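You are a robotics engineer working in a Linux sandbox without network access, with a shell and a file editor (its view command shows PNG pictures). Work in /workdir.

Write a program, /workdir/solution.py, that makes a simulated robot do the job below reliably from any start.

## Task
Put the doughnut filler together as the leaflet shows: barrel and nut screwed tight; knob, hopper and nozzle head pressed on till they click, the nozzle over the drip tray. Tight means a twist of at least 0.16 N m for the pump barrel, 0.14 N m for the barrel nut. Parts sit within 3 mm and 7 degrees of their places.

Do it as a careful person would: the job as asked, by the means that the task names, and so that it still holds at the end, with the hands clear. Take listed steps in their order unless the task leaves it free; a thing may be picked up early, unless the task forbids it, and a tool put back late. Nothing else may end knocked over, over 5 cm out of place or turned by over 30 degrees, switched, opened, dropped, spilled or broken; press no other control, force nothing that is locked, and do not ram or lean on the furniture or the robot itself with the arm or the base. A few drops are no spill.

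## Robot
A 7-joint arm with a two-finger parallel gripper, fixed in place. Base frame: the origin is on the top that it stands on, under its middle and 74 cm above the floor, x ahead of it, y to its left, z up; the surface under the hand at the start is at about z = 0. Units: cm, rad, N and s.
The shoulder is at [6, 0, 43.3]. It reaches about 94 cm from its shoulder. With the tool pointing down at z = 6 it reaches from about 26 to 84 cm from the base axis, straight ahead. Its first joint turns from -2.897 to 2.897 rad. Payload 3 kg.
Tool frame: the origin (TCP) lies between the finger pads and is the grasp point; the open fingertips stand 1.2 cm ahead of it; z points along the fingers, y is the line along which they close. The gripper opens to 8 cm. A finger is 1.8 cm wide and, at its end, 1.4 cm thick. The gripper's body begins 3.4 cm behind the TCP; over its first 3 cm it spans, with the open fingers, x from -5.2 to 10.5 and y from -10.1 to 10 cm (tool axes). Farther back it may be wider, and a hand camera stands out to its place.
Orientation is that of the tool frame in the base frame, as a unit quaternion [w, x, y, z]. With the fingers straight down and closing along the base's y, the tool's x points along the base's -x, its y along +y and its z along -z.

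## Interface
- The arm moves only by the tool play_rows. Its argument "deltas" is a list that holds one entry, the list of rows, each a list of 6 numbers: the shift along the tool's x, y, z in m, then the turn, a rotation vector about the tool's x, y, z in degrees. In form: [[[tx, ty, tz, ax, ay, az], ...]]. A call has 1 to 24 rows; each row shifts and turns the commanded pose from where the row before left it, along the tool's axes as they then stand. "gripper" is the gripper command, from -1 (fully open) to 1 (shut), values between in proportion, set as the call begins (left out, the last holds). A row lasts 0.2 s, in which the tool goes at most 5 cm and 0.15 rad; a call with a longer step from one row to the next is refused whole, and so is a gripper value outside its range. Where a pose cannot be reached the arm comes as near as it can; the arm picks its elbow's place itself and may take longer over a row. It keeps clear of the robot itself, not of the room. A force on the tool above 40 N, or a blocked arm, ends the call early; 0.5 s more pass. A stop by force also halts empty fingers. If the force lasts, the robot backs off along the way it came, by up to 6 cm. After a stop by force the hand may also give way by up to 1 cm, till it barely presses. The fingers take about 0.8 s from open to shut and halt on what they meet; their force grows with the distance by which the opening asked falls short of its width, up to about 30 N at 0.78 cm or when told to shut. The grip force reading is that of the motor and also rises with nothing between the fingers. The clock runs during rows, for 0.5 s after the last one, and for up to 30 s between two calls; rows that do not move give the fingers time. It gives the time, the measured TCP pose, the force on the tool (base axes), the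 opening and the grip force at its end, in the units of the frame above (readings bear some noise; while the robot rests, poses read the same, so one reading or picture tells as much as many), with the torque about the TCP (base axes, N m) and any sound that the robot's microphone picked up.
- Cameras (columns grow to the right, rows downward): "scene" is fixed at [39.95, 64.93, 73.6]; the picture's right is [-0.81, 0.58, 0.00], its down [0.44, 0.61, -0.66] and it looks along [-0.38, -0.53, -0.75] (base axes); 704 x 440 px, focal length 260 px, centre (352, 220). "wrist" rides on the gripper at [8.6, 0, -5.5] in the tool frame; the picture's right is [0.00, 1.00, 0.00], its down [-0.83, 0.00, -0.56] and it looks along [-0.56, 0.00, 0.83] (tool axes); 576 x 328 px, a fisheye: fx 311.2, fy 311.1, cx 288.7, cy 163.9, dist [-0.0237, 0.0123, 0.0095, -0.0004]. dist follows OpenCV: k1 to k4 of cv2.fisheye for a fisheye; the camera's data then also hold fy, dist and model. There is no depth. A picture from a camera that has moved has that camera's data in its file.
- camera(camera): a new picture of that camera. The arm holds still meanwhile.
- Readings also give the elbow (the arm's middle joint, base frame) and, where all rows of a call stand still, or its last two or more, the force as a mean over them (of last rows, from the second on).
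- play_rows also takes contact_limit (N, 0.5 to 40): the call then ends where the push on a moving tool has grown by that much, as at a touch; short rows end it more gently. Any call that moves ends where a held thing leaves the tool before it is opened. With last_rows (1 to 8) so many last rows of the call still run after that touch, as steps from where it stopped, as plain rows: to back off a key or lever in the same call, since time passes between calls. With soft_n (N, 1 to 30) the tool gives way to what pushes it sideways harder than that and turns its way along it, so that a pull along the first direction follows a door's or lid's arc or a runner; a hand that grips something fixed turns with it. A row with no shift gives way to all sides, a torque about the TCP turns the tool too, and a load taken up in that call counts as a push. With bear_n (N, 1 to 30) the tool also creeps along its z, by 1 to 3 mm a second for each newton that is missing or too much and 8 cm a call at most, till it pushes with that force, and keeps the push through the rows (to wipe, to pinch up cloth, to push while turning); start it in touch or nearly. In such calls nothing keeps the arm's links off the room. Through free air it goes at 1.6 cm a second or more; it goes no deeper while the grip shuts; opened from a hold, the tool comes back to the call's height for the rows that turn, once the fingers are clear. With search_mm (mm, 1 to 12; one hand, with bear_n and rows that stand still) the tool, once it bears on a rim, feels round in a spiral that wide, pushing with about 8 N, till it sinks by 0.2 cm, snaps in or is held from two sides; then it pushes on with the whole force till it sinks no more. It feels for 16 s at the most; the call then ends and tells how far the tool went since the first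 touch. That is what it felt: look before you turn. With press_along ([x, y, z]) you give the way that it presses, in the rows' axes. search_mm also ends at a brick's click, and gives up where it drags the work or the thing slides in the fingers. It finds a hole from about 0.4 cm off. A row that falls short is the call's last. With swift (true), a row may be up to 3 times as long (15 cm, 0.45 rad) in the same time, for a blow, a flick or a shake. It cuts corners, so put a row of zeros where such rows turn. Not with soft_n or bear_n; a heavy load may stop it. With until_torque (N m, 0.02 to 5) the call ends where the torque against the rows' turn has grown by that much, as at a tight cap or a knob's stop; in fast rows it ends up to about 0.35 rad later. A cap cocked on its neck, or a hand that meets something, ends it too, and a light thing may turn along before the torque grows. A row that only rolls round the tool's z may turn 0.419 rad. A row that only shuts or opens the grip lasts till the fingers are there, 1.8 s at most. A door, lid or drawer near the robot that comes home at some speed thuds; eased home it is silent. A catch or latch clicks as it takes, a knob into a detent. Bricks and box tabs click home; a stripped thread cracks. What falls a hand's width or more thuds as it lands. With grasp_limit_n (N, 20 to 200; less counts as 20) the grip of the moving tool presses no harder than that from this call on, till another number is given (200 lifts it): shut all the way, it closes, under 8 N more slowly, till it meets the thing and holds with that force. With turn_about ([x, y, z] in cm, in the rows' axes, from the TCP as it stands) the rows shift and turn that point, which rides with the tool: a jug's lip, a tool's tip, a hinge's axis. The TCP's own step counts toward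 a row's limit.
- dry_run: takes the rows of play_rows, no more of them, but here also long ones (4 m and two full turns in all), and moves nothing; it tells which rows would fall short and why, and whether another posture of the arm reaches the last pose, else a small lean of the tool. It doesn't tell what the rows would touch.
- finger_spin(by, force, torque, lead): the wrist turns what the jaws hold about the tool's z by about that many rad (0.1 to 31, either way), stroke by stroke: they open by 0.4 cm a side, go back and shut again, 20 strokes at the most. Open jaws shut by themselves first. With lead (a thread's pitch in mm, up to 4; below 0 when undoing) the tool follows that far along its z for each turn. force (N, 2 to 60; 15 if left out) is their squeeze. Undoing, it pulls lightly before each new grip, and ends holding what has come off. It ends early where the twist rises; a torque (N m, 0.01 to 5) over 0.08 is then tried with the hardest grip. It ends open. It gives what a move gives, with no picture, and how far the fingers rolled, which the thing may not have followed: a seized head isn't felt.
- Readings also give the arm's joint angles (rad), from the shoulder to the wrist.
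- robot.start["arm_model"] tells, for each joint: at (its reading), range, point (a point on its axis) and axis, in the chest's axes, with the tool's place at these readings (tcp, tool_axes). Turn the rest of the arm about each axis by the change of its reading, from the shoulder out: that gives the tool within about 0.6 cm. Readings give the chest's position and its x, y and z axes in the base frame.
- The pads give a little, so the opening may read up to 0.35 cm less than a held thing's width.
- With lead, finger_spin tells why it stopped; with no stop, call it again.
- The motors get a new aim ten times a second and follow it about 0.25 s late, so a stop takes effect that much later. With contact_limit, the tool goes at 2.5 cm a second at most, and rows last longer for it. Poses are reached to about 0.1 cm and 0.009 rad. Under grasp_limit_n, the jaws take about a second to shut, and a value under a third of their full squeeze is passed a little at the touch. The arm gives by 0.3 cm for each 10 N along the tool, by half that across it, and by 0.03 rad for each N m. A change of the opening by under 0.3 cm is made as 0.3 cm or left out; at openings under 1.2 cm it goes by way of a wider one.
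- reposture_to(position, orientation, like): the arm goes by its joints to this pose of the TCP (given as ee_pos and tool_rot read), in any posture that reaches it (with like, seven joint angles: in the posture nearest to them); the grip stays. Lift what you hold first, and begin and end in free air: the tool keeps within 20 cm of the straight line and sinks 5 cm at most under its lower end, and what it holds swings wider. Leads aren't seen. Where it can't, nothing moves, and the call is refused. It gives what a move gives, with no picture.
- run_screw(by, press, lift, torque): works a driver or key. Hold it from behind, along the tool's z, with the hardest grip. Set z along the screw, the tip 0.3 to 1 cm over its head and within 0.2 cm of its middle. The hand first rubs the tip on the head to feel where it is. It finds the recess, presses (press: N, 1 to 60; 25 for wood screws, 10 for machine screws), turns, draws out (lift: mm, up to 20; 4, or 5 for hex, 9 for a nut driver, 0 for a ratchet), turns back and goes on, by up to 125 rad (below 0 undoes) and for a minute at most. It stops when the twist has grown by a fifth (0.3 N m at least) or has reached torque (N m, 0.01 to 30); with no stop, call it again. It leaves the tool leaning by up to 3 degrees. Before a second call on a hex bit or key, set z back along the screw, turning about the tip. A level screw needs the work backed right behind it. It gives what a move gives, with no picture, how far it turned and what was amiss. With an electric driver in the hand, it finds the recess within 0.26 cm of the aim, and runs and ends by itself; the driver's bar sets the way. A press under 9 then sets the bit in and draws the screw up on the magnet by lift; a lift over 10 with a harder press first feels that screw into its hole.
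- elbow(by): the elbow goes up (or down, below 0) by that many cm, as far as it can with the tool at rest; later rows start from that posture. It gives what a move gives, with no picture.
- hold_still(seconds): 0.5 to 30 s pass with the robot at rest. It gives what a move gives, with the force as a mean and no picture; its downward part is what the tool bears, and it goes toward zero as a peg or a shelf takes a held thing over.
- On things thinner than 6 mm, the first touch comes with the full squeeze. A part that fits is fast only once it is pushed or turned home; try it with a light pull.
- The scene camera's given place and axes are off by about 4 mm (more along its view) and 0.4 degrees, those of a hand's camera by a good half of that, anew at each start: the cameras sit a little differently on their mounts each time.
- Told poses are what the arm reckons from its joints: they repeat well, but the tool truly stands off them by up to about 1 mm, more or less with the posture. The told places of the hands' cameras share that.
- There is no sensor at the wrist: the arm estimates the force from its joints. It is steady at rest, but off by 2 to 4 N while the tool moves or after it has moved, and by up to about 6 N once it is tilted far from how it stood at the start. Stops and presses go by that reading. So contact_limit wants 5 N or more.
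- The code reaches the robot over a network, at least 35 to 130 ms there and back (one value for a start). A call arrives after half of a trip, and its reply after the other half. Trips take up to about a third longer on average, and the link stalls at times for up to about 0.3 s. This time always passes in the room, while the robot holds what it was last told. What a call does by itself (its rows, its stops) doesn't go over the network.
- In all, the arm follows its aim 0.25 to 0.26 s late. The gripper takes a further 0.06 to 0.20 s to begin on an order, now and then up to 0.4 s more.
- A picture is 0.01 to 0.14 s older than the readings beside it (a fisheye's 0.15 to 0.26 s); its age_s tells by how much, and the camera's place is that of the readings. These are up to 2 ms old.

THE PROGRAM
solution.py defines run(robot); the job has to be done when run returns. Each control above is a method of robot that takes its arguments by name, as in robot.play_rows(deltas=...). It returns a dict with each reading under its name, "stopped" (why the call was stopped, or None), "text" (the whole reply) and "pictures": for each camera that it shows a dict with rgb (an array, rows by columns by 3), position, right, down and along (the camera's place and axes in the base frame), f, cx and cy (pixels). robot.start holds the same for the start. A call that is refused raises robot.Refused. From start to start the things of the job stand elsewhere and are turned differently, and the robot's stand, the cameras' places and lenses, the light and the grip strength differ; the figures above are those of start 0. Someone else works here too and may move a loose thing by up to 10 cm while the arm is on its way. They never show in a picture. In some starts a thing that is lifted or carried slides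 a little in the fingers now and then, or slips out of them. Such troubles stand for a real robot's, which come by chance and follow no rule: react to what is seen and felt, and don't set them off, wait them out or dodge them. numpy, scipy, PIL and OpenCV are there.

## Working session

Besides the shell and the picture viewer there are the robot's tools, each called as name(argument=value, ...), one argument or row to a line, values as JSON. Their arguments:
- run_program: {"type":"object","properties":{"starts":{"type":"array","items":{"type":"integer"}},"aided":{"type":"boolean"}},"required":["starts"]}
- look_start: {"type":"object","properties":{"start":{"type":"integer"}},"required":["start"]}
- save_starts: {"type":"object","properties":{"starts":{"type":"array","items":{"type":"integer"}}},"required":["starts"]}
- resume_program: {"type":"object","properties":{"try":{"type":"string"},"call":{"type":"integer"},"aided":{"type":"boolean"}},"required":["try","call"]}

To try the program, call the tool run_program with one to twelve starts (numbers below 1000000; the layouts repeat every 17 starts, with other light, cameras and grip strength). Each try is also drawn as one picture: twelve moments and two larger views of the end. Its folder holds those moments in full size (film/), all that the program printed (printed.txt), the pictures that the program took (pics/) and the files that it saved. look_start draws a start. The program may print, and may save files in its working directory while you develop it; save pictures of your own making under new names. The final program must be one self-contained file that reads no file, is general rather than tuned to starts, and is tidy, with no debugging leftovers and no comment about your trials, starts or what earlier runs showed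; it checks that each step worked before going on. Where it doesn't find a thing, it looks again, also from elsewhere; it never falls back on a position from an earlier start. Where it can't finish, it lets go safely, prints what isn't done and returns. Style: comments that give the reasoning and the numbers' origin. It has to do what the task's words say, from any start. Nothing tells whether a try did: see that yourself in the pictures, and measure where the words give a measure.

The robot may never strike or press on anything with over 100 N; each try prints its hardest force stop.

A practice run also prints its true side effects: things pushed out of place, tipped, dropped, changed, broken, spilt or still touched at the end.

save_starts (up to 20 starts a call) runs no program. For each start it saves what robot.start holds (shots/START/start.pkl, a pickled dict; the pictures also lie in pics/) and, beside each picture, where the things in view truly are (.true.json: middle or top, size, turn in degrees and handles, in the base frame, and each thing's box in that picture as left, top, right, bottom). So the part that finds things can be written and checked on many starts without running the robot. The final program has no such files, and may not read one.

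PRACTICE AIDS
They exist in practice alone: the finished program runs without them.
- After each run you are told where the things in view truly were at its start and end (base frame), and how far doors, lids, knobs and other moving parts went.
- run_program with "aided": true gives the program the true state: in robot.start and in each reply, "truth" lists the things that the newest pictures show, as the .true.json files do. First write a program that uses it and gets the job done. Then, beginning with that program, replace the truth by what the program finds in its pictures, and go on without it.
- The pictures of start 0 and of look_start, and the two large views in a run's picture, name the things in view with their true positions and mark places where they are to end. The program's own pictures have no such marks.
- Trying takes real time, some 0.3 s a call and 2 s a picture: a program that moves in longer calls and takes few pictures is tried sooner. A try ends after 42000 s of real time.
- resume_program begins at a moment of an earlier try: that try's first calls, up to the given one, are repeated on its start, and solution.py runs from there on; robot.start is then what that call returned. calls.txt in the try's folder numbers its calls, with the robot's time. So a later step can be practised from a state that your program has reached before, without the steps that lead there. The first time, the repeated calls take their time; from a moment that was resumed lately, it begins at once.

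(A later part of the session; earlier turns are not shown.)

run_program(
  starts=[35,41,42,43,45,47,49,53],
  aided=true,
)

```text
start 35: the program ran to its end; ended at 1085 s after 582 calls; force stops 0; side effects: none; picture: runs/026_start35/film.png
truly, at the start (base frame, cm): filler base middle [37.2, 9.3, 3.7], turned -42.0 degrees; valve middle [37.8, -9.3, 1.8], turned -63.0 degrees; seal ring middle [11.0, 47.9, 1.0], turned -73.0 degrees; valve middle [68.2, -14.4, 2.3], turned -46.0 degrees; seal ring middle [3.4, 34.6, 1.0], turned -42.0 degrees; hopper lid middle [63.7, -22.6, 2.2], turned -116.0 degrees; spring middle [49.4, 17.8, 2.6], turned -30.0 degrees; piston middle [60.2, -6.7, 5.0], turned -25.0 degrees; dose ring middle [45.9, -7.3, 1.1], turned 141.0 degrees; hopper middle [22.2, 40.9, 6.0], turned 137.0 degrees; nozzle head middle [32.8, 38.9, 2.8], turned 133.0 degrees; pump barrel middle [40.5, -34.5, 2.0], turned -39.0 degrees; barrel nut middle [49.2, -17.7, 1.2], turned 120.0 degrees; pump knob middle [20.5, 1.5, 1.5], turned -142.0 degrees; leaflet middle [76.3, 10.2, 13.3], turned -45.0 degrees; drying mat middle [60.6, -9.4, 0.3], turned -45.0 degrees
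truly, at the end (base frame, cm): filler base middle [37.2, 9.3, 3.7], turned -42.0 degrees; seal ring middle [46.9, 5.3, 5.7], turned 66.0 degrees; seal ring middle [33.1, 17.7, 5.7], turned -101.0 degrees; hopper lid middle [33.1, 17.8, 18.1], turned -98.0 degrees; spring middle [41.0, 10.7, 9.0], turned 109.0 degrees; piston middle [40.9, 10.7, 16.0], turned 67.0 degrees; dose ring middle [40.9, 10.7, 14.9], turned 145.0 degrees; hopper middle [33.0, 17.8, 11.6], turned 66.0 degrees; nozzle head middle [45.0, 3.2, 8.4], turned -41.0 degrees; pump barrel middle [40.9, 10.7, 9.5], turned -162.0 degrees; barrel nut middle [40.9, 10.7, 13.5], turned 108.0 degrees; pump knob middle [40.9, 10.7, 21.0], turned 71.0 degrees; drying mat middle [15.7, 36.3, 0.3], turned -42.0 degrees

start 41: the program ran to its end; ended at 900 s after 456 calls; force stops 0; side effects: none; picture: runs/026_start41/film.png
truly, at the start (base frame, cm): filler base middle [46.7, -1.4, 3.7], turned -45.0 degrees; valve middle [23.3, 43.0, 1.8], turned -143.0 degrees; seal ring middle [52.8, 13.2, 0.5], turned -85.0 degrees; valve middle [66.0, -32.5, 2.3], turned 9.0 degrees; seal ring middle [7.6, 30.7, 0.5], turned -137.0 degrees; hopper lid middle [76.5, -27.7, 2.2], turned 131.0 degrees; spring middle [60.6, 7.6, 2.6], turned -89.0 degrees; piston middle [55.2, -39.9, 4.5], turned -61.0 degrees; dose ring middle [37.6, -9.9, 0.6], turned -21.0 degrees; hopper middle [33.2, 23.0, 6.0], turned -27.0 degrees; nozzle head middle [57.2, 26.9, 2.3], turned -136.0 degrees; pump barrel middle [64.2, -9.6, 2.5], turned -122.0 degrees; barrel nut middle [66.0, -22.2, 1.3], turned -86.0 degrees; pump knob middle [38.8, 33.1, 1.5], turned 89.0 degrees; drying mat middle [26.2, 19.4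, 0.3], turned -48.0 degrees
truly, at the end (base frame, cm): filler base middle [46.7, -1.4, 3.7], turned -45.0 degrees; seal ring middle [56.2, -5.9, 5.7], turned -102.0 degrees; valve middle [42.9, 7.3, 7.0], turned 125.0 degrees; seal ring middle [43.0, 7.3, 5.7], turned 149.0 degrees; hopper lid middle [76.5, -27.7, 2.2], turned 131.0 degrees; spring middle [50.5, -0.2, 9.0], turned -61.0 degrees; piston middle [50.5, -0.2, 16.0], turned -31.0 degrees; dose ring middle [37.6, -9.9, 0.6], turned -21.0 degrees; hopper middle [33.2, 23.0, 6.0], turned -27.0 degrees; nozzle head middle [57.2, 26.9, 2.3], turned -136.0 degrees; pump barrel middle [50.4, -0.2, 9.5], turned -54.0 degrees; barrel nut middle [66.0, -22.2, 1.3], turned -86.0 degrees; pump knob middle [38.8, 33.1, 1.5], turned 89.0 degrees; drying mat middle [64.5, -23.1, 0.3], turned -45.0 degrees; leaflet middle [85.3, -2.5, 13.3], turned -46.0 degrees

start 42: the program ran to its end; ended at 924 s after 467 calls; force stops 0; side effects: none; picture: runs/026_start42/film.png
truly, at the start (base frame, cm): filler base middle [33.2, 7.5, 3.7], turned -47.0 degrees; valve middle [41.9, 25.4, 1.8], turned 17.0 degrees; seal ring middle [7.1, 25.4, 1.0], turned -39.0 degrees; valve middle [54.5, -22.9, 2.3], turned -65.0 degrees; seal ring middle [-2.9, 39.5, 0.5], turned 115.0 degrees; hopper lid middle [56.8, -5.7, 2.2], turned 30.0 degrees; spring middle [39.4, 30.3, 2.6], turned -170.0 degrees; piston middle [44.8, 21.7, 4.5], turned -16.0 degrees; dose ring middle [29.2, -16.2, 0.6], turned 125.0 degrees; hopper middle [12.8, 47.6, 6.0], turned -177.0 degrees; nozzle head middle [25.6, 38.6, 3.0], turned -16.0 degrees; pump barrel middle [50.7, 14.2, 2.0], turned 32.0 degrees; barrel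 nut middle [59.3, -19.4, 1.3], turned 125.0 degrees; pump knob middle [22.7, -4.2, 1.5], turned -162.0 degrees; leaflet middle [74.5, 12.3, 13.3], turned -45.0 degrees; drying mat middle [58.6, -9.5, 0.3], turned -48.0 degrees
truly, at the end (base frame, cm): filler base middle [33.2, 7.5, 3.7], turned -47.0 degrees; valve middle [42.5, 2.8, 7.0], turned 31.0 degrees; seal ring middle [29.7, 16.2, 5.7], turned -115.0 degrees; valve middle [29.7, 16.3, 7.0], turned -67.0 degrees; seal ring middle [42.5, 2.8, 5.7], turned 158.0 degrees; hopper lid middle [56.8, -5.7, 2.2], turned 30.0 degrees; spring middle [36.9, 8.6, 9.0], turned 144.0 degrees; piston middle [36.9, 8.6, 16.0], turned -47.0 degrees; dose ring middle [29.2, -16.2, 0.6], turned 125.0 degrees; hopper middle [12.8, 47.6, 6.0], turned -177.0 degrees; nozzle head middle [25.6, 38.6, 3.0], turned -16.0 degrees; pump barrel middle [36.9, 8.6, 9.5], turned 72.0 degrees; barrel nut middle [59.3, -19.4, 1.3], turned 125.0 degrees; pump knob middle [22.7, -4.2, 1.5], turned -162.0 degrees; drying mat middle [58.6, -9.5, 0.3], turned -48.0 degrees; leaflet middle [74.5, 12.3, 13.3], turned -45.0 degrees

start 43: the program ran to its end; ended at 1301 s after 695 calls; force stops 0; side effects: none; picture: runs/026_start43/film.png
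truly, at the start (base frame, cm): filler base middle [37.3, 32.4, 3.7], turned 2.0 degrees; valve middle [46.5, 46.2, 1.8], turned -11.0 degrees; seal ring middle [-0.6, 38.7, 1.0], turned 71.0 degrees; valve middle [51.3, 16.9, 1.8], turned -67.0 degrees; seal ring middle [-6.5, 30.3, 0.9], turned -11.0 degrees; hopper lid middle [78.7, 37.5, 2.2], turned 18.0 degrees; spring middle [61.4, 21.6, 3.1], turned 166.0 degrees; piston middle [76.1, 8.7, 4.5], turned 63.0 degrees; dose ring middle [68.2, 31.2, 1.1], turned -90.0 degrees; hopper middle [16.9, 50.3, 5.5], turned 166.0 degrees; nozzle head middle [19.6, 62.9, 2.3], turned -123.0 degrees; pump barrel middle [64.4, 40.1, 2.5], turned 135.0 degrees; barrel nut middle [66.2, 12.1, 0.8], turned 167.0 degrees; pump knob middle [28.2, 48.9, 1.5], turned -91.0 degrees; leaflet middle [60.9, 60.1, 13.3], turned 1.0 degrees; drying mat middle [68.3, 34.9, 0.3], turned 0.0 degrees
truly, at the end (base frame, cm): filler base middle [37.3, 32.4, 3.7], turned 2.0 degrees; valve middle [28.5, 35.6, 7.0], turned -54.0 degrees; seal ring middle [28.5, 35.7, 5.7], turned -92.0 degrees; valve middle [47.1, 36.2, 7.0], turned 117.0 degrees; seal ring middle [47.1, 36.3, 5.7], turned 62.0 degrees; hopper lid middle [78.7, 37.5, 2.2], turned 18.0 degrees; spring middle [39.2, 35.9, 9.0], turned -98.0 degrees; piston middle [39.0, 36.0, 16.0], turned -56.0 degrees; dose ring middle [39.0, 36.0, 14.9], turned -44.0 degrees; hopper middle [28.4, 35.6, 11.6], turned 153.0 degrees; nozzle head middle [23.2, 50.2, 1.5], turned 30.0 degrees; pump barrel middle [39.0, 35.9, 9.5], turned -59.0 degrees; barrel nut middle [39.0, 35.9, 13.5], turned -173.0 degrees; pump knob middle [39.0, 36.0, 21.0], turned -15.0 degrees; drying mat middle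 [6.0, 28.3, 0.3], turned -7.0 degrees; leaflet middle [60.9, 60.1, 13.3], turned 1.0 degrees

start 45: the program ran to its end; ended at 1339 s after 703 calls; force stops 0; side effects: none; picture: runs/026_start45/film.png
truly, at the start (base frame, cm): filler base middle [27.0, -19.0, 3.7], turned -90.0 degrees; valve middle [26.2, 0.2, 2.3], turned -163.0 degrees; seal ring middle [49.3, -0.4, 0.5], turned -40.0 degrees; valve middle [42.1, -32.7, 1.8], turned 105.0 degrees; seal ring middle [17.0, 31.4, 0.5], turned 140.0 degrees; hopper lid middle [28.5, -41.0, 2.2], turned 81.0 degrees; spring middle [10.2, -34.9, 2.6], turned -99.0 degrees; piston middle [26.0, -57.5, 5.0], turned 149.0 degrees; dose ring middle [9.7, -26.2, 0.6], turned 143.0 degrees; hopper middle [36.4, 29.7, 5.5], turned -118.0 degrees; nozzle head middle [34.7, 4.0, 2.8], turned -100.0 degrees; pump barrel middle [8.3, -54.4, 2.0], turned 34.0 degrees; barrel nut middle [30.3, -67.4, 0.8], turned -17.0 degrees; pump knob middle [50.3, -17.9, 1.5], turned -170.0 degrees; leaflet middle [55.5, -46.0, 13.3], turned -90.0 degrees; drying mat middle [29.5, -49.0, 0.3], turned -90.0 degrees
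truly, at the end (base frame, cm): filler base middle [27.0, -19.0, 3.7], turned -90.0 degrees; seal ring middle [30.6, -10.1, 5.7], turned -129.0 degrees; seal ring middle [30.5, -28.9, 5.7], turned -11.0 degrees; hopper lid middle [30.5, -10.3, 18.1], turned -97.0 degrees; spring middle [30.5, -20.9, 9.0], turned -69.0 degrees; piston middle [30.5, -20.8, 16.0], turned 177.0 degrees; dose ring middle [30.5, -20.8, 14.9], turned 174.0 degrees; hopper middle [30.5, -10.2, 11.6], turned 132.0 degrees; nozzle head middle [27.7, -28.9, 8.4], turned -89.0 degrees; pump barrel middle [30.5, -20.8, 9.5], turned 92.0 degrees; barrel nut middle [30.5, -20.8, 13.5], turned 80.0 degrees; pump knob middle [30.5, -20.8, 21.0], turned 10.0 degrees; drying mat middle [29.5, 11.0, 0.3], turned -90.0 degrees; leaflet middle [55.5, -46.0, 13.3], turned -90.0 degrees

start 47: the program ran to its end; ended at 7 s after 9 calls; force stops 0; side effects: none; picture: runs/026_start47/film.png
truly, at the start (base frame, cm): filler base middle [49.0, -3.3, 3.7], turned -144.0 degrees; valve middle [41.4, 8.4, 1.8], turned 160.0 degrees; seal ring middle [76.7, -2.9, 0.5], turned -22.0 degrees; valve middle [32.2, -13.6, 2.3], turned 159.0 degrees; seal ring middle [59.5, 38.4, 1.0], turned -119.0 degrees; hopper lid middle [25.9, -30.9, 2.2], turned -132.0 degrees; spring middle [15.0, -39.8, 2.6], turned 149.0 degrees; piston middle [21.4, 8.4, 4.5], turned -117.0 degrees; dose ring middle [24.7, -19.9, 1.1], turned 67.0 degrees; hopper middle [84.2, 34.7, 3.9], turned -147.0 degrees; nozzle head middle [66.4, 18.9, 2.8], turned -11.0 degrees; pump barrel middle [15.8, -25.9, 2.5], turned -101.0 degrees; barrel nut middle [3.2, -31.2, 0.8], turned -7.0 degrees; pump knob middle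 [70.2, 3.5, 1.5], turned -139.0 degrees; leaflet middle [44.9, -39.8, 13.3], turned -136.0 degrees; drying mat middle [24.8, -22.5, 0.3], turned -132.0 degrees
truly, at the end (base frame, cm): filler base middle [49.0, -3.3, 3.7], turned -144.0 degrees; valve middle [41.4, 8.4, 1.8], turned 160.0 degrees; seal ring middle [76.7, -2.9, 0.5], turned -22.0 degrees; valve middle [32.2, -13.6, 2.3], turned 159.0 degrees; seal ring middle [59.5, 38.4, 1.0], turned -119.0 degrees; hopper lid middle [25.9, -30.9, 2.2], turned -132.0 degrees; spring middle [15.0, -39.8, 2.6], turned 149.0 degrees; piston middle [21.4, 8.4, 4.5], turned -117.0 degrees; dose ring middle [24.7, -19.9, 1.1], turned 67.0 degrees; hopper middle [84.2, 34.7, 3.9], turned -147.0 degrees; nozzle head middle [66.4, 18.9, 2.8], turned -11.0 degrees; pump barrel middle [15.8, -25.9, 2.5], turned -101.0 degrees; barrel nut middle [3.2, -31.2, 0.8], turned -7.0 degrees; pump knob middle [70.2, 3.5, 1.5], turned -139.0 degrees; leaflet middle [44.9, -39.8, 13.3], turned -136.0 degrees; drying mat middle [24.8, -22.5, 0.3], turned -132.0 degrees

start 49: the program ran to its end; ended at 1309 s after 652 calls; force stops 0; side effects: none; picture: runs/026_start49/film.png
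truly, at the start (base frame, cm): filler base middle [33.9, 7.5, 3.7], turned -43.0 degrees; valve middle [25.6, 25.3, 2.3], turned -53.0 degrees; seal ring middle [1.1, 46.6, 0.5], turned -126.0 degrees; valve middle [50.4, 18.8, 1.8], turned 3.0 degrees; seal ring middle [8.6, 37.6, 1.0], turned -41.0 degrees; hopper lid middle [67.5, -9.5, 2.2], turned -45.0 degrees; spring middle [54.5, 6.5, 1.2], turned -135.0 degrees; piston middle [42.8, 16.7, 4.5], turned -124.0 degrees; dose ring middle [46.3, -34.9, 0.6], turned -69.0 degrees; hopper middle [22.9, 44.5, 6.0], turned -81.0 degrees; nozzle head middle [45.5, 26.5, 2.3], turned 132.0 degrees; pump barrel middle [45.9, -9.5, 2.5], turned -5.0 degrees; barrel nut middle [76.3, -19.8, 0.8], turned 180.0 degrees; pump knob middle [17.0, 28.3, 2.0], turned -45.0 degrees; leaflet middle [78.2, 7.6, 13.3], turned -42.0 degrees; drying mat middle [59.0, -10.3, 0.3], turned -45.0 degrees
truly, at the end (base frame, cm): filler base middle [33.9, 7.5, 3.7], turned -43.0 degrees; seal ring middle [43.6, 3.5, 5.7], turned -78.0 degrees; seal ring middle [30.0, 16.1, 5.7], turned -113.0 degrees; hopper lid middle [30.0, 16.1, 18.1], turned 33.0 degrees; spring middle [37.7, 8.9, 9.0], turned 34.0 degrees; piston middle [37.7, 8.9, 16.0], turned -122.0 degrees; dose ring middle [37.6, 8.9, 14.9], turned -7.0 degrees; hopper middle [29.9, 16.1, 11.6], turned -167.0 degrees; nozzle head middle [41.6, 1.3, 8.4], turned -43.0 degrees; pump barrel middle [37.6, 8.9, 9.5], turned 18.0 degrees; barrel nut middle [37.6, 8.9, 13.5], turned 104.0 degrees; pump knob middle [37.7, 8.9, 21.0], turned -132.0 degrees; drying mat middle [16.6, 32.2, 0.3], turned -45.0 degrees

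start 53: the program ran to its end; ended at 2098 s after 862 calls; force stops 1, the hardest at 65 N; side effects: none; picture: runs/026_start53/film.png
truly, at the start (base frame, cm): filler base middle [37.0, 2.6, 3.7], turned -38.0 degrees; valve middle [43.4, 28.6, 1.8], turned -175.0 degrees; seal ring middle [24.1, 21.0, 1.0], turned 142.0 degrees; valve middle [43.0, -24.1, 2.3], turned 74.0 degrees; seal ring middle [30.3, 25.2, 1.0], turned -141.0 degrees; hopper lid middle [65.6, -30.4, 2.2], turned 74.0 degrees; spring middle [22.9, -11.4, 2.6], turned -10.0 degrees; piston middle [32.6, -17.2, 4.5], turned -104.0 degrees; dose ring middle [58.6, -21.4, 1.1], turned -83.0 degrees; hopper middle [21.9, 35.3, 6.0], turned 56.0 degrees; nozzle head middle [-5.8, 29.8, 2.3], turned -161.0 degrees; pump barrel middle [44.1, 15.3, 2.0], turned -58.0 degrees; barrel nut middle [54.1, -11.5, 1.3], turned -16.0 degrees; pump knob middle [11.3, 29.7, 2.0], turned 66.0 degrees; leaflet middle [73.5, 3.7, 13.3], turned -44.0 degrees; drying mat middle [58.2, -20.9, 0.3], turned -30.0 degrees
truly, at the end (base frame, cm): filler base middle [37.0, 2.6, 3.7], turned -38.0 degrees; seal ring middle [32.2, 10.7, 5.7], turned 179.0 degrees; valve middle [46.9, -0.6, 7.0], turned -98.0 degrees; seal ring middle [47.0, -0.6, 5.7], turned 30.0 degrees; hopper lid middle [65.6, -30.4, 2.2], turned 74.0 degrees; spring middle [40.5, 4.2, 9.0], turned -43.0 degrees; piston middle [40.6, 4.2, 16.0], turned -83.0 degrees; dose ring middle [40.5, 4.2, 14.9], turned -45.0 degrees; hopper middle [32.1, 10.7, 11.6], turned -24.0 degrees; nozzle head middle [23.9, 43.2, 1.5], turned 93.0 degrees; pump barrel middle [40.5, 4.2, 9.5], turned -123.0 degrees; barrel nut middle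 [40.5, 4.2, 13.5], turned 8.0 degrees; pump knob middle [40.6, 4.2, 21.0], turned -166.0 degrees; drying mat middle [16.2, 24.2, 0.3], turned -45.0 degrees
```

```bash
cd /workdir && ./sm 026 | sed 's/Not fitted[^|]*//; s/!! [0-9]* The filler is put together.//'
```

```text
026_start35: feel 90 [46.83,5.39,8.94] [-0.11,0.11,-0.02]|feel 542 [46.81,5.22,9.94] [-0.06,0.01,-0.28]||END 13 579 1085.2|
026_start41: !! 363 barrel nut: it is no longer where it was seen|!! 381 barrel nut: it is no longer where it was seen|!! 400 barrel nut: it is no longer where it was seen|!! 418 barrel nut: it is no longer where it was seen|!! 436 barrel nut: it is no longer where it was seen|!! 454 barrel nut: it is no longer where it was seen|!! 456 |END 7 456 900.2|
026_start42: feel 290 [37.01,9.62,9.4] [0.01,0.0,0.0]|!! 367 barrel nut: it is no longer where it was seen|!! 386 barrel nut: it is no longer where it was seen|!! 405 barrel nut: it is no longer where it was seen|!! 424 barrel nut: it is no longer where it was seen|!! 443 barrel nut: it is no longer where it was seen|!! 465 barrel nut: it is no longer where it was seen|!! 467 |END 7 467 923.6|
026_start43: feel 78 [47.06,36.21,8.91] [0.03,-0.05,-1.99]|!! 189 pump barrel: it slipped out of the fingers|!! 316 barrel nut: it is no longer where it was seen|!! 595 nozzle head: it slipped out of the fingers|!! 619 nozzle head: there is no way to take hold of it|!! 638 nozzle head: there is no way to take hold of it|!! 656 nozzle head: there is no way to take hold of it|!! 675 nozzle head: there is no way to take hold of it|!! 693 nozzle head: there is no way to take hold of it|!! 695 |END 11 695 1300.7|
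026_start45: !! 63 valve: it slipped out of the fingers|!! 183 seal ring: it is no longer in the fingers|!! 206 seal ring: there is no clear way for the arm|!! 231 seal ring: there is no clear way for the arm|!! 581 hopper: it slipped out of the fingers||END 13 695 1339.1|
026_start47: !! 1 looking round: there is no clear way for the arm|!! 4 looking round: there is no clear way for the arm|!! 7 looking round: there is no clear way for the arm|!! 9 |END 0 9 7.2|
026_start49: !! 278 spring: it is no longer where it was seen|!! 607 hopper lid: it is no longer where it was seen||END 13 650 1308.6|
026_start53: !! 195 seal ring: the arm did not get through: stopped in row 2: the force on the tool passed its limit at 65 N (the readings are from after the stop)|!! 549 nozzle head: it is no longer where it was seen|!! 579 nozzle head: it slipped out of the fingers|!! 700 nozzle head: it could not be stood up|!! 814 nozzle head: it could not be stood up|!! 838 nozzle head: it slipped out of the fingers|!! 858 nozzle head: there is no way to take hold of it|!! 860 |END 11 860 2098.0|
```

```bash
cd /workdir && ls runs | tail -15 && wc -l dev/src/*.py && cat sm lf al && cat dev/ed.py
```

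```text
024_start22
024_start23
024_start31
024_start33
025_start20
025_start24
025_start28
026_start35
026_start41
026_start42
026_start43
026_start45
026_start47
026_start49
026_start53
  108 dev/src/a_head.py
   80 dev/src/b_kin.py
  165 dev/src/c_view.py
  209 dev/src/d_shapes.py
   96 dev/src/e_fit.py
  223 dev/src/f_find.py
  192 dev/src/g_room.py
  115 dev/src/h_arm.py
  207 dev/src/i_place.py
  118 dev/src/j_grip.py
  374 dev/src/k_job.py
 1887 total
#!/bin/bash
for d in /workdir/runs/$1*; do echo -n "$(basename $d): "; grep -A12 CRASH $d/log.txt;  grep -E '^!!|END|feel' $d/log.txt | cut -c1-150 | sed 's/, /,/g; s/^ *//' | tr '\n' '|'; echo; done
#!/bin/bash
sed -e 's/  */ /g; s/\[ /[/g; s/ \]/]/g; s/pump //; s/ ring//' /workdir/runs/$1/log.txt | sed -n "$2" | cut -c1-140
#!/bin/bash
# al run from to
d=$(ls -d /workdir/runs/$1* | tail -1); awk -v a=$2 -v b=$3 '$1>=a && $1<=b' $d/all.txt | sed -e 's/ (the readings are from after the stop)//; s/, /,/g; s/contact_limit/cl/; s/play_r //' | if [ -z "$4" ]; then sed 's/ q \[.*//'; else cat; fi | cut -c1-230
def sub(f,a,b):
    import glob
    f=glob.glob('/workdir/dev/src/'+f+'*')[0]; s=open(f).read(); assert s.count(a)==1,(f,s.count(a),a); open(f,'w').write(s.replace(a,b))
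def between(f,a,b,new):
    import glob
    f=glob.glob('/workdir/dev/src/'+f+'*')[0]; s=open(f).read(); assert s.count(a)==1,(f,s.count(a),a); i=s.index(a); j=s.index(b,i+1) if b else len(s); open(f,'w').write(s[:i]+new+s[j:])
```

```bash
cd /workdir && cat dev/src/i_place.py
```

```text
# ------------------------------------------------------------ looking round

# Scores of a fit: bare table and wrong things stay under LIKELY, a clear sight is above SURE.
LIKELY, SURE = 0.33, 0.5
SEEN = 0.42     # a thing that is there shows 0.5 of its edges or more, an empty place about 0.3


class Workplace:
    """What is known of the things on the table, and the looking that finds it out."""

    def __init__(self, arm):
        self.arm = arm
        self.table = Table(View(arm.robot.start["pictures"]["scene"]))
        # Big and plain things come first: what they cover cannot then be taken for a small one.
        self.things = [Thing(STAND, Pose(), loose=False)]
        self.things += [Thing(shape, loose=False) for shape in (LEAFLET, BASE, MAT, MAT)]
        self.things += [Thing(shape) for shape in (LID, HOPPER, BARREL, SEAL, SEAL, DOSE, NOZZLE, PISTON,
                                                   NUT, KNOB, SPRING, VALVE, VALVE)]
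        self.base, self.fitted = self.things[2], []

    def loose(self):
        return [t for t in self.things if t.loose]

    def known(self, *without):
        return [t for t in self.things if t.pose and t not in without]

    def room(self, *without, work=None):
        return Room(self.arm, self.table, self.known(*without), work)

    def search(self, views, thing):
        """A search among the other things; mats and what lies on them do not rule each other out."""
        others = [t for t in self.known(thing) if t.shape is not MAT or thing.shape is MAT]
        return Search(views, self.table, [(t.shape, t.pose) for t in others])

    def survey(self):
        """Pictures of the whole table from two arcs, with the hand above the leaflet's 27 cm."""
        arm, views = self.arm, []
        foot = arm.kinematics.shoulder * [1, 1, 0]
        for radii, pitch, angles in (([35], -0.5, range(-90, 91, 30)), (range(62, 45, -2), -0.25, range(100, -101, -20))):
            across = self.table.pose.R[:, self.table.half.argmin()]
            ahead = bearing(across * np.sign(across @ (self.table.pose.p - foot)))
            for yaw in ahead + np.radians(angles):
                room = self.room()
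                for radius in radii:
                    tool = Pose(foot + heading(yaw) * radius + EZ * 32, hand_axes(yaw, pitch))
                    approach = room.approach(tool, arm.width, 0)
                    if approach.cost < 1:
                        arm.travel(room, approach)
                        views.append(arm.look())
                        self.table.add(views[-1])
                        break
        return views

    def look_at(self, thing, target, earlier=(), pitches=(0.15, -0.15, -0.45)):
        """A clear, close picture of a point of a thing, from another side than the earlier ones."""
        arm, room, options = self.arm, self.room(), []
        others = self.room(thing)
        for rank, pitch in enumerate(pitches):
            for yaw in spaced(0, 2 * np.pi, 0.35):
                tool = Pose(R=hand_axes(yaw, pitch))
                camera = tool @ arm.camera
                tool = tool.shifted(target - camera.p)
                nearest = max(18, (room.lowest(tool) - room.safe_height) / camera.axis[2])
                sight = others.tree.query(target - camera.axis * np.arange(2.5, nearest)[:, None])[0].min()
                alike = sum(ramp(angle_between(camera.axis, unit(target - v.camera.p)), 0.8, 0) for v in earlier)
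                options += [(0.5 * rank + 3 * ramp(sight, 2.0, 0.7) + 4 * alike + extra / 6,
                             tool.shifted(-camera.axis * (nearest + extra))) for extra in (0, 6, 12)]
        best, least = None, np.inf
        for cost, tool in sorted(options, key=lambda option: option[0]):
            approach = room.approach(tool, arm.width, 0, limit=least - cost)
            if approach.tool:
                cost += approach.cost + 0.3 * np.abs(approach.posture - arm.joints).max()
                if cost < least:
                    best, least = approach, cost
        if best is None:
            raise Trouble(f"the {thing.shape.name} cannot be looked at from anywhere")
        arm.travel(room, best)
        return arm.look()

    def identify(self, things, views):
        """Looks for these things all over the table; gives those that it is not sure of."""
        doubtful = []
        for thing in things:
            thing.pose = None
        for thing in things:
            found = self.search(views, thing).find(thing.shape)
            thing.pose, *thing.leads = [f.pose for f in found if f.score >= found[0].score / 2] or [None]
            if not found or found[0].score < SURE:
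                doubtful.append(thing)
        return doubtful

    def take_stock(self):
        self.arm.rise(max(0, 32 - self.arm.aim.p[2]))
        self.arm.mount = Pose()
        views = self.survey()
        self.identify([t for t in self.things if t.shape in (LEAFLET, BASE, MAT)], views)
        if not self.base.pose:
            raise Trouble("the filler base is nowhere to be seen")
        self.measure_base()
        for view in views:
            view.camera = view.camera @ self.arm.mount
        for thing in self.identify(self.loose(), views):
            self.locate(thing)

    def move_base(self, pose):
        shift = pose @ self.base.pose.inverse
        for thing in [self.base, *self.fitted]:
            thing.pose = shift @ thing.pose

    def measure_base(self):
        """Fits the base and the camera's true place on the hand: views from all sides must agree."""
        base, views = self.base, []
        for i in range(6):
            port = base.pose.place((INLET, PUMP, OUTLET)[i % 3])
            views.append(self.look_at(base, port, views, (0.2, -0.1) if i % 2 else (-0.3, 0)))
            views[-1].screens = self.fitted
        for reach in (0.8, 0.3):
            flat = Pose(base.pose.p * [1, 1, 0], turn(EZ * bearing(base.pose.R[:, 0])))
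            sighting = Sighting(BASE, flat, views, [0.5, 0.5, 0.005, 1e-4, 1e-4, 0.03])
            (pose,), error = fit_together([sighting], reach, [0.3] * 3 + [0.005] * 3)
            self.move_base(pose)
            self.arm.mount = self.arm.mount @ error
            for view in views:
                view.camera = view.camera @ error

    def check_base(self):
        """Makes sure that the base has not been moved; else finds and measures it anew."""
        base, views = self.base, []
        if not base.pose:
            return
        for port in (INLET, OUTLET):
            views.append(self.look_at(base, base.pose.place(port), views))
        if not self.shows(views, base, 0.2):
            found = self.search(self.survey(), base).find(BASE, base.pose.p, 15)
            if not found:
                raise Trouble("the filler base is nowhere to be seen")
            self.move_base(found[0].pose)
            self.measure_base()

    def settled(self, shape, pose, views):
        """The pose fitted anew; a part that all but stands upright on the ground is known to stand flat."""
        ground = self.room().ground(pose.place(shape.cloud[shape.cloud[:, 2] == 0]))
        height = min(set(ground), key=lambda z: abs(z - pose.p[2]))
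        if pose.tilt > 0.06 or abs(height - pose.p[2]) > 0.5:
            return fit(shape, pose, views, [0.2, 0.2, 0.1, 0.03, 0.03, 0.1], 0.2)
        flat = Pose([*pose.place(shape.middle)[:2], height], swing(pose.axis, EZ) @ pose.R)
        return fit(shape, flat, views, [0.2, 0.2, 0.002, 1e-4, 1e-4, 0.1], 0.2)

    def inspect(self, thing, guess, again=True):
        """The part's best fit in close pictures of a place, taken from three sides."""
        shape, views = thing.shape, []
        target = guess.place(shape.middle)
        for _ in range(3):
            views.append(self.look_at(thing, target, views))
        search = self.search(views, thing)
        found = [search.refine(shape, guess), *search.find(shape, target, 2 + shape.reach / 3)]
        if max(f.score for f in found) < SURE:
            found += search.find(shape, target, 14)
        best = max(found, key=lambda f: f.score + 0.05 * (f.pose.tilt < 0.35))
        if thing.astray and best.score < SURE:
            match = edge_match(shape, best.pose, views) if best.score > LIKELY else 0
            odd = EdgeSearch(views, self.known(thing)).find(shape, target, 12)
            best = odd if odd.score > max(SURE, match) else best
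        if again and np.linalg.norm(best.pose.place(shape.middle) - target) > 3 and best.score > LIKELY / 2:
            return self.inspect(thing, best.pose, again=False)
        return Found(best.score, self.settled(shape, best.pose, views))

    def locate(self, thing):
        """Finds a part exactly: where it was last seen, else at other likely places, else anywhere."""
        for attempt in range(2):
            if attempt or not thing.pose:
                self.identify(self.loose(), self.survey())
            guesses = [thing.pose, *thing.leads]
            if thing.astray and not attempt:
                guesses += [self.base.pose @ Pose([x, 0, 3]) for x in (-6.5, 6.5)]
            best, visited = Found(0.0, None), []
            for guess in filter(None, guesses):
                place = guess.place(thing.shape.middle)
                if best.score < SURE and len(visited) < 4 and all(np.linalg.norm(place - p) > 5 for p in visited):
                    visited.append(place)
                    best = max(best, self.inspect(thing, guess), key=lambda f: f.score)
            thing.leads = []
            if best.score > LIKELY:
                thing.pose, thing.astray = best.pose, False
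                return
        raise Trouble("it is nowhere to be seen")

    def shows(self, views, thing, within=0.4):
        """Whether the views show a thing within so many cm of where it is thought to be."""
        arm, shape = self.arm, thing.shape
        in_hand = [Thing(arm.held.shape, arm.pose @ arm.held.pose)] if arm.held else []
        for view in views:
            view.screens = [t for t in self.known(thing) if t.shape is not MAT] + in_hand
        if share_in_sight(shape, thing.pose, views) < 0.5:
            return True     # hidden from here, so nothing speaks against it
        pose = fit(shape, thing.pose, views, [0.3, 0.3, 0.01, 0.003, 0.003, 0.02], 0.4)
        return edge_match(shape, pose, views) > SEEN and pose.gap(thing.pose)[0] < within

    def sight_on(self, thing, seat, highest):
        """How well two pictures show a part on the upright line through its seat, and how high."""
        views = []
        for _ in range(2):
            views.append(self.look_at(thing, seat.place(1.5 * thing.shape.middle), views))
            views[-1].screens = [self.base, *self.fitted]
        return fit_height(thing.shape, seat, views, -0.2, highest)
```

```bash
cd /workdir && cat dev/src/k_job.py
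```

```text
# ------------------------------------------------------------ moving parts

def resting_poses(shape, rest, spot):
    poses = turned_about(shape.resting(rest, spot), EZ, spot)
    if abs(rest[2, 2]) > 0.99:
        return poses
    return [p for pose in poses[::2] for p in lookalikes(shape, pose)[::12]]


class Handler:
    """Takes parts up, carries them and sets them down."""

    def __init__(self, arm, work):
        self.arm, self.work = arm, work
        self.thing = self.apparent = None       # the part last taken up, and how it looked in the hand

    def pick(self, thing, plan):
        arm, shape, grip, way = self.arm, thing.shape, plan.grip, plan.pick
        arm.grip(grip.opening, grasp_limit_n=200)
        arm.travel(self.work.room(), way)
        for stop in (way.near, way.tool):
            if not self.work.shows([arm.look()], thing):
                raise Trouble("it is no longer where it was seen")
            arm.feel_to(stop)
        # A full grip would fold a seal ring; 9 mm under its size holds it with about 3 N.
        arm.grip(grip.width - 0.9 if shape is SEAL else 0)
        if shape is not SEAL and (arm.width < 0.1 or abs(arm.width - grip.width) > 0.45):
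            raise Trouble(f"the fingers shut to {arm.width:.1f} cm, not {grip.width:.1f} cm")
        pose = way.tool @ grip.tool.inverse
        arm.held = Held(shape, arm.pose.inverse @ pose)
        self.thing, thing.pose, thing.leads = thing, None, [pose]
        # One picture misjudges depth, but later ones err alike: compared with it they show a slide.
        spread = [0.3, 0.05, 0.3, 0.005, 0.05, 0.005]
        self.apparent = arm.pose.inverse @ fit(shape, pose, [arm.look()], spread, 0.5, arm.pose.R)
        arm.move(way.top)

    def check_hold(self, view):
        """Looks whether the part is still in the fingers, and allows for its sliding down in them."""
        arm = self.arm
        shape, expected = arm.held.shape, arm.pose @ self.apparent
        match, rise = fit_height(shape, expected, [view], -1.5, 0.3)
        if match < SEEN and shape is SEAL:      # the opening tells nothing about a soft ring
            arm.held = None
            raise Trouble("it is no longer in the fingers")
        if match > SEEN and abs(rise) > 0.2:
            self.apparent = arm.pose.inverse @ expected.shifted(EZ * rise)
            arm.held = Held(shape, arm.pose.inverse @ (arm.pose @ arm.held.pose).shifted(EZ * rise))

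    def carry(self, way, goal, height):
        """Brings the held part to height cm above goal; gives the tool's pose that puts it there."""
        arm = self.arm
        arm.travel(self.work.room(), way)
        view = arm.look()
        self.check_hold(view)
        if goal.p[2] >= DECK - 0.1 and not self.work.shows([view], self.work.base, 0.6):
            raise Trouble("the filler is not where it was")
        tool = goal @ arm.held.pose.inverse
        arm.move(tool.shifted(EZ * height))
        return tool

    def release(self, pose, way):
        arm = self.arm
        arm.held, self.thing.pose, self.thing.leads = None, pose, []
        arm.grip(arm.width + 1.1)
        arm.rise(max(4, way.top.p[2] - arm.aim.p[2]))

    def set_down(self, way, goal):
        tool = self.carry(way, goal, 1.8)
        self.arm.line(tool.shifted(-EZ * 0.4), 1.0, contact_limit=5)
        self.release(goal, way)
        self.thing = None

    def stage(self, thing, rests):
        """A plan that puts the part on a free spot, in the first of these rests that can be had."""
        room = self.work.room(thing)
        spots = list(islice(room.free_spots(thing.middle), 3))
        for rest, spot in product(rests, spots):
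            plan = plan_move(thing.shape, room, thing.pose, room, resting_poses(thing.shape, rest, spot), 4)
            if plan.grip:
                return plan
        return NO_PLAN

    def put_aside(self, thing):
        self.work.locate(thing)
        plan = self.stage(thing, thing.shape.rests)
        if plan.grip:
            self.pick(thing, plan)
            self.set_down(plan.place, plan.goal)

    def clear_round(self, thing):
        """Puts aside the neighbouring part that most keeps the hand from this one."""
        work = self.work
        costs = {other: pick_cost(thing, work.room(thing, other)) for other in work.known(thing)
                 if other.loose and np.linalg.norm(other.middle - thing.middle) < 16}
        if min(costs.values(), default=np.inf) >= pick_cost(thing, work.room(thing)):
            raise Trouble("there is no way to take hold of it")
        self.put_aside(min(costs, key=costs.get))

    def fetch(self, thing, seat, height):
        """Takes a part up so that it can go straight down onto its seat from height cm above.

        One that lies, or stands awkwardly, is first stood up on a free spot: it is then seen
        and held more exactly.
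        """
        shape, work = thing.shape, self.work
        goals = turned_about(seat, EZ, seat.p) if shape.round else [seat]
        for _ in range(5):
            work.locate(thing)
            room, goal_room = work.room(thing), work.room(thing, work=seat.p)
            plan = direct = plan_move(shape, room, thing.pose, goal_room, goals, height)
            if direct.cost > 2.5:
                aside = self.stage(thing, shape.rests[:1])
                if aside.cost < direct.cost + 2 and plan_move(shape, room, aside.goal, goal_room, goals, height,
                                                              direct.cost - 2).grip:
                    plan = aside
            if not plan.grip:
                plan = self.stage(thing, shape.rests[1:])
            if not plan.grip:
                self.clear_round(thing)
                continue
            self.pick(thing, plan)
            if plan is direct:
                return plan
            self.set_down(plan.place, plan.goal)
        raise Trouble("it could not be stood up")

    def retreat(self):
        """After trouble: puts a held part aside, and brings the open hand up into free air."""
        arm, thing = self.arm, self.thing
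        if not arm.held:
            arm.grip(arm.width + 1.1)
            if thing and thing.loose:       # a lost part is first sought under the hand
                thing.pose, thing.astray = thing.pose or Pose(arm.pose.p * [1, 1, 0]), True
        room = self.work.room()
        near = [t for t in self.work.fitted if np.linalg.norm((t.pose.p - arm.pose.p)[:2]) < 6]
        top = max([room.safe_height] + [t.pose.p[2] + t.shape.height + 1 for t in near])
        arm.line(arm.aim.shifted(EZ * max(0.5, top - room.lowest(arm.aim, arm.held))), contact_limit=25)
        if arm.held:
            shape, in_hand = arm.held
            for rest, spot in product(shape.rests, islice(room.free_spots(arm.pose.p), 3)):
                tools = [pose @ in_hand.inverse for pose in resting_poses(shape, rest, spot)]
                way = best_approach(room, tools, arm.width + 1, 4, arm.held)
                if way.tool:
                    return self.set_down(way, way.tool @ in_hand)


# ------------------------------------------------------------------ the job

# Heights (cm) of a part's underside, measured by touch: at which it clears what it goes onto,
# under which it has surely entered, down to which the fingers take it, the highest at which it is
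# seen when let go there (the spring's coils look alike one turn up), and at its seat.
Step = namedtuple("Step", "shape port clear entered lowest left seat")
STEPS = [Step(VALVE, INLET, 7.4, 6.3, 5.2, 5.65, 5.2),
         Step(VALVE, OUTLET, 7.4, 6.3, 5.2, 5.65, 5.2),
         Step(SEAL, INLET, 8.8, 7.9, 7.0, 8.2, 5.2),
         Step(SEAL, OUTLET, 8.8, 7.9, 7.0, 8.2, 5.2),
         Step(BARREL, PUMP, 6.55, 6.2, 5.85, 6.3, 5.25),
         Step(SPRING, PUMP, 13.75, 12.0, 10.9, 8.3, 6.45),
         Step(PISTON, PUMP, 13.75, 12.3, 11.5, 12.1, 11.5),
         Step(NUT, PUMP, 20.5, 14.2, 13.3, 13.9, 12.7),
         Step(DOSE, PUMP, 20.5, 18.0, 16.9, 14.8, 14.3),
         Step(KNOB, PUMP, 20.5, 20.1, 19.65, 20.3, 19.5),
         Step(HOPPER, INLET, 8.8, 6.9, 6.3, 7.1, 6.1),
         Step(NOZZLE, OUTLET, 8.8, 7.1, 6.8, 7.2, 6.1),
         Step(LID, INLET, 17.1, 16.7, 16.3, 16.8, 16.3)]
PITCH, THREAD = 0.2, 6 * np.pi      # both threads take three turns of 2 mm
GIVE = 0.03     # cm by which the arm yields to each newton along the tool
TRIES = 6


class Job:
    """Fits the parts, one step after the other."""

    def __init__(self, robot):
        self.arm = Arm(robot)
        self.work = Workplace(self.arm)
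        self.handler = Handler(self.arm, self.work)
        self.turned = 0.0       # how far the part last put on has been screwed

    def seat(self, step):
        return self.work.base.pose @ Pose([*step.port[:2], step.seat])

    def insert(self, step, thing):
        """Puts the part on its port as far as it goes in the fingers, and lets go."""
        arm = self.arm
        goal = self.seat(step).shifted(EZ * (step.lowest - step.seat))
        height = step.clear + 1.5 - step.lowest
        plan = self.handler.fetch(thing, goal, height)
        tool = self.handler.carry(plan.place, plan.goal, height)
        arm.heard, self.turned = "", 0.0
        if step.shape is SEAL:      # once it is round the valve, let it spring back nearly round
            arm.line(tool.shifted(EZ * 0.9), contact_limit=6)
            arm.grip(4.25)
        for feels_left in (2, 1, 0):
            arm.line(arm.aim.shifted(EZ * (tool.p[2] - 0.4 - arm.aim.p[2])), 1.2, contact_limit=6)
            if arm.pose.p[2] - tool.p[2] < step.entered - step.lowest:
                break
            if not feels_left:
                raise Trouble(f"it stuck {arm.pose.p[2] - tool.p[2]:.1f} cm too high")
            arm.bear(10, 1, search_mm=5)
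        if step.shape in (KNOB, NOZZLE) and "snap" not in arm.heard:
            arm.bear(28, 1.6)
        self.handler.release(self.seat(step), plan.place)

    def in_place(self, step, thing):
        """Whether the part is seen on its port, as low as it goes without being fastened."""
        seat = self.seat(step)
        if not thing.pose or np.linalg.norm((thing.pose.p - seat.p)[:2]) > 6:
            return False
        match, height = self.work.sight_on(thing, seat, step.clear - step.seat)
        return match > SURE and step.seat + height < step.left

    def reach(self, seat, height, width, leans=(0.0,)):
        """Brings the fingertips, opened to width, to this height over a seat."""
        room, best = self.work.room(work=seat.p), NO_APPROACH
        for lean in leans:
            tool = Pose([*seat.p[:2], height], hand_axes(0, lean)) @ Pose([-PAD * np.sign(lean), 0, -1.2])
            way = best_approach(room, turned_about(tool, EZ, seat.p), width, 2.5, limit=best.cost - 8 * abs(lean))
            if way.cost < best.cost - 8 * abs(lean):
                best = way
        if not best.tool:
            raise Trouble("the hand cannot get over it")
        self.arm.grip(width)
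        self.arm.travel(self.work.room(), best)
        self.arm.feel_to(best.tool)
        return best

    def press(self, step, width, force):
        """Pushes a part to its seat with the fingertips; gives how far above it they stopped.

        The hand is aimed under the seat by as much as the arm yields to this force.
        """
        arm, above = self.arm, step.left + 0.8 - step.seat
        way = self.reach(self.seat(step), step.seat + step.shape.height + above, width, (0.0, 0.15, -0.15, 0.3, -0.3))
        arm.line(way.tool.shifted(-EZ * (above + GIVE * force)), 0.8, contact_limit=force + 3)
        left = above + arm.pose.p[2] - way.tool.p[2]
        arm.move(way.top)
        return left

    def screw_barrel(self, seat):
        """Spins the barrel in by its upper end, to 0.4 N m: well over the 0.16 N m asked for."""
        arm = self.arm
        way = self.reach(seat, seat.p[2] + 6.7, 5.2)
        for _ in range(3):
            arm.spin(by=THREAD + 3, force=20, torque=0.4, lead=10 * PITCH)
            if arm.stopped:
                break
        tight = "torque asked for" in arm.stopped
        arm.grip(5.2)
        arm.rise(way.top.p[2] - arm.aim.p[2])
        if not tight:
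            raise Trouble("it did not get tight")

    def nut_stroke(self, seat):
        """The widest easy turn, in steps of 0.1 rad, of a hand that leans 43 degrees to pass the rod."""
        room, kinematics = self.work.room(work=seat.p), self.arm.kinematics
        least, best = np.inf, None
        for first in spaced(0, 2 * np.pi, 0.25):
            poses = [Pose(seat.p + EZ * (1.15 - PITCH * angle / (2 * np.pi)), hand_axes(first - angle, -0.75))
                     @ Pose([0, 0, -0.3]) for angle in np.arange(25) * 0.1]
            way = room.approach(poses[0], 6.2, 3)
            q, worst = way.posture, way.cost
            for count, pose in enumerate(poses):
                if worst >= least:
                    break
                before, (q, strain) = q, kinematics.nearest(q, pose)
                jump = np.inf if count and np.abs(q - before).max() > 0.3 else 0
                worst = max(worst, strain + jump + crowding(min(room.hand_gap(pose, 6.2), room.arm_gap(q))))
                if count > 3 and worst + 30 / count < least:
                    least, best = worst + 30 / count, (way, poses[:count + 1])
        if not best:
            raise Trouble("there is no room to turn it")
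        return best

    def screw_nut(self, seat):
        """Turns the nut stroke by stroke, the last of the way in small steps, till it is tight."""
        arm = self.arm
        way, stroke = self.nut_stroke(seat)
        arm.grip(6.2)
        arm.travel(self.work.room(), way)
        arm.feel_to(way.tool)
        tight = False
        while not tight and self.turned < 2 * THREAD:
            arm.grip(0, grasp_limit_n=20)       # the pads then slip before the thread takes harm
            if abs(arm.width - 4.9) > 0.4:
                raise Trouble("it is not between the fingers")
            slack, at = arm.twist, int(np.clip((THREAD - 1.2 - self.turned) / 0.1, 0, len(stroke) - 1))
            self.turned += 0.1 * at
            arm.follow(stroke[1:at + 1])
            while at < len(stroke) - 1 and arm.twist - slack < 0.35:
                arm.move(stroke[int(at)].toward(stroke[int(at) + 1], at % 1 + 0.5))
                at, self.turned = at + 0.5, self.turned + 0.05
            # The twist reads off by up to 0.2 N m after each move, but is steady at rest: what it
            # drops by as the fingers open is the true twist. Twice the 0.14 N m asked for is tight.
            wound = arm.twist
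            arm.grip(6.2)
            tight = wound - arm.twist > 0.28
            arm.follow(stroke[int(at)::-1])
        arm.move(way.top)
        if not tight:
            raise Trouble("it did not get tight")

    def fasten(self, step):
        """Presses or screws a part home; valves, spring, piston, dose ring and lid lie loose."""
        shape = step.shape
        if shape is SEAL:
            # The fingertips pass the 3 cm stub by 2 mm and ride on the ring.
            if self.press(step, 3.4, 28) > 0.2:
                raise Trouble("it did not go down its stub")
        elif shape is BARREL:
            self.screw_barrel(self.seat(step))
        elif shape is NUT:
            self.screw_nut(self.seat(step))
        elif shape in (KNOB, HOPPER, NOZZLE):
            for force in (22, 30):
                if "snap" not in self.arm.heard:
                    self.press(step, 8 if shape is HOPPER else 0, force)
            if "snap" not in self.arm.heard:
                raise Trouble("it did not click")

    def fit_part(self, step, thing):
        if not self.in_place(step, thing):
            self.insert(step, thing)
            if not self.in_place(step, thing):
                raise Trouble("it is not seen in its place")
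        thing.pose, thing.astray = self.seat(step), False
        self.fasten(step)
        thing.loose = False
        self.work.fitted.append(thing)

    def make_way(self, thing):
        """Puts a part aside if the growing filler would shut it in before its turn."""
        work = self.work
        earlier = takewhile(lambda step: step.shape is not thing.shape, STEPS)
        room = Room(self.arm, work.table, work.known(thing) + [Thing(step.shape, self.seat(step)) for step in earlier])
        later = pick_cost(thing, room) if thing.pose else 0
        if later > 5 and pick_cost(thing, work.room(thing)) < later - 2:
            self.handler.put_aside(thing)

    def persist(self, subject, action, *arguments, tries=TRIES):
        """Does an action; after trouble it frees the hand and tries again. Tells whether it worked."""
        for attempt in range(tries):
            try:
                if attempt:
                    self.handler.retreat()
                    self.work.check_base()
                action(*arguments)
                return True
            except (Trouble, self.arm.robot.Refused) as trouble:
                print(f"{subject}: {trouble}")
                self.arm.failed.append(self.arm.errand)
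        return False

    def assemble(self):
        """Does the steps in order, as far as they work."""
        work = self.work
        if not self.persist("looking round", work.take_stock, tries=3):
            return
        for thing in work.loose():
            if not self.persist(thing.shape.name, self.make_way, thing):
                return
        for step in STEPS:
            # Of two like parts, the one that stands upright is the easier.
            thing = min((t for t in work.loose() if t.shape is step.shape), key=lambda t: t.pose.tilt if t.pose else 4)
            if not self.persist(thing.shape.name, self.fit_part, step, thing):
                return


def run(robot):
    job = Job(robot)
    job.assemble()
    job.persist("clearing the hand", job.handler.retreat, tries=3)
    left = [step.shape.name for step in STEPS[len(job.work.fitted):]]
    print("Not fitted: " + ", ".join(left) if left else "The filler is put together.")
```

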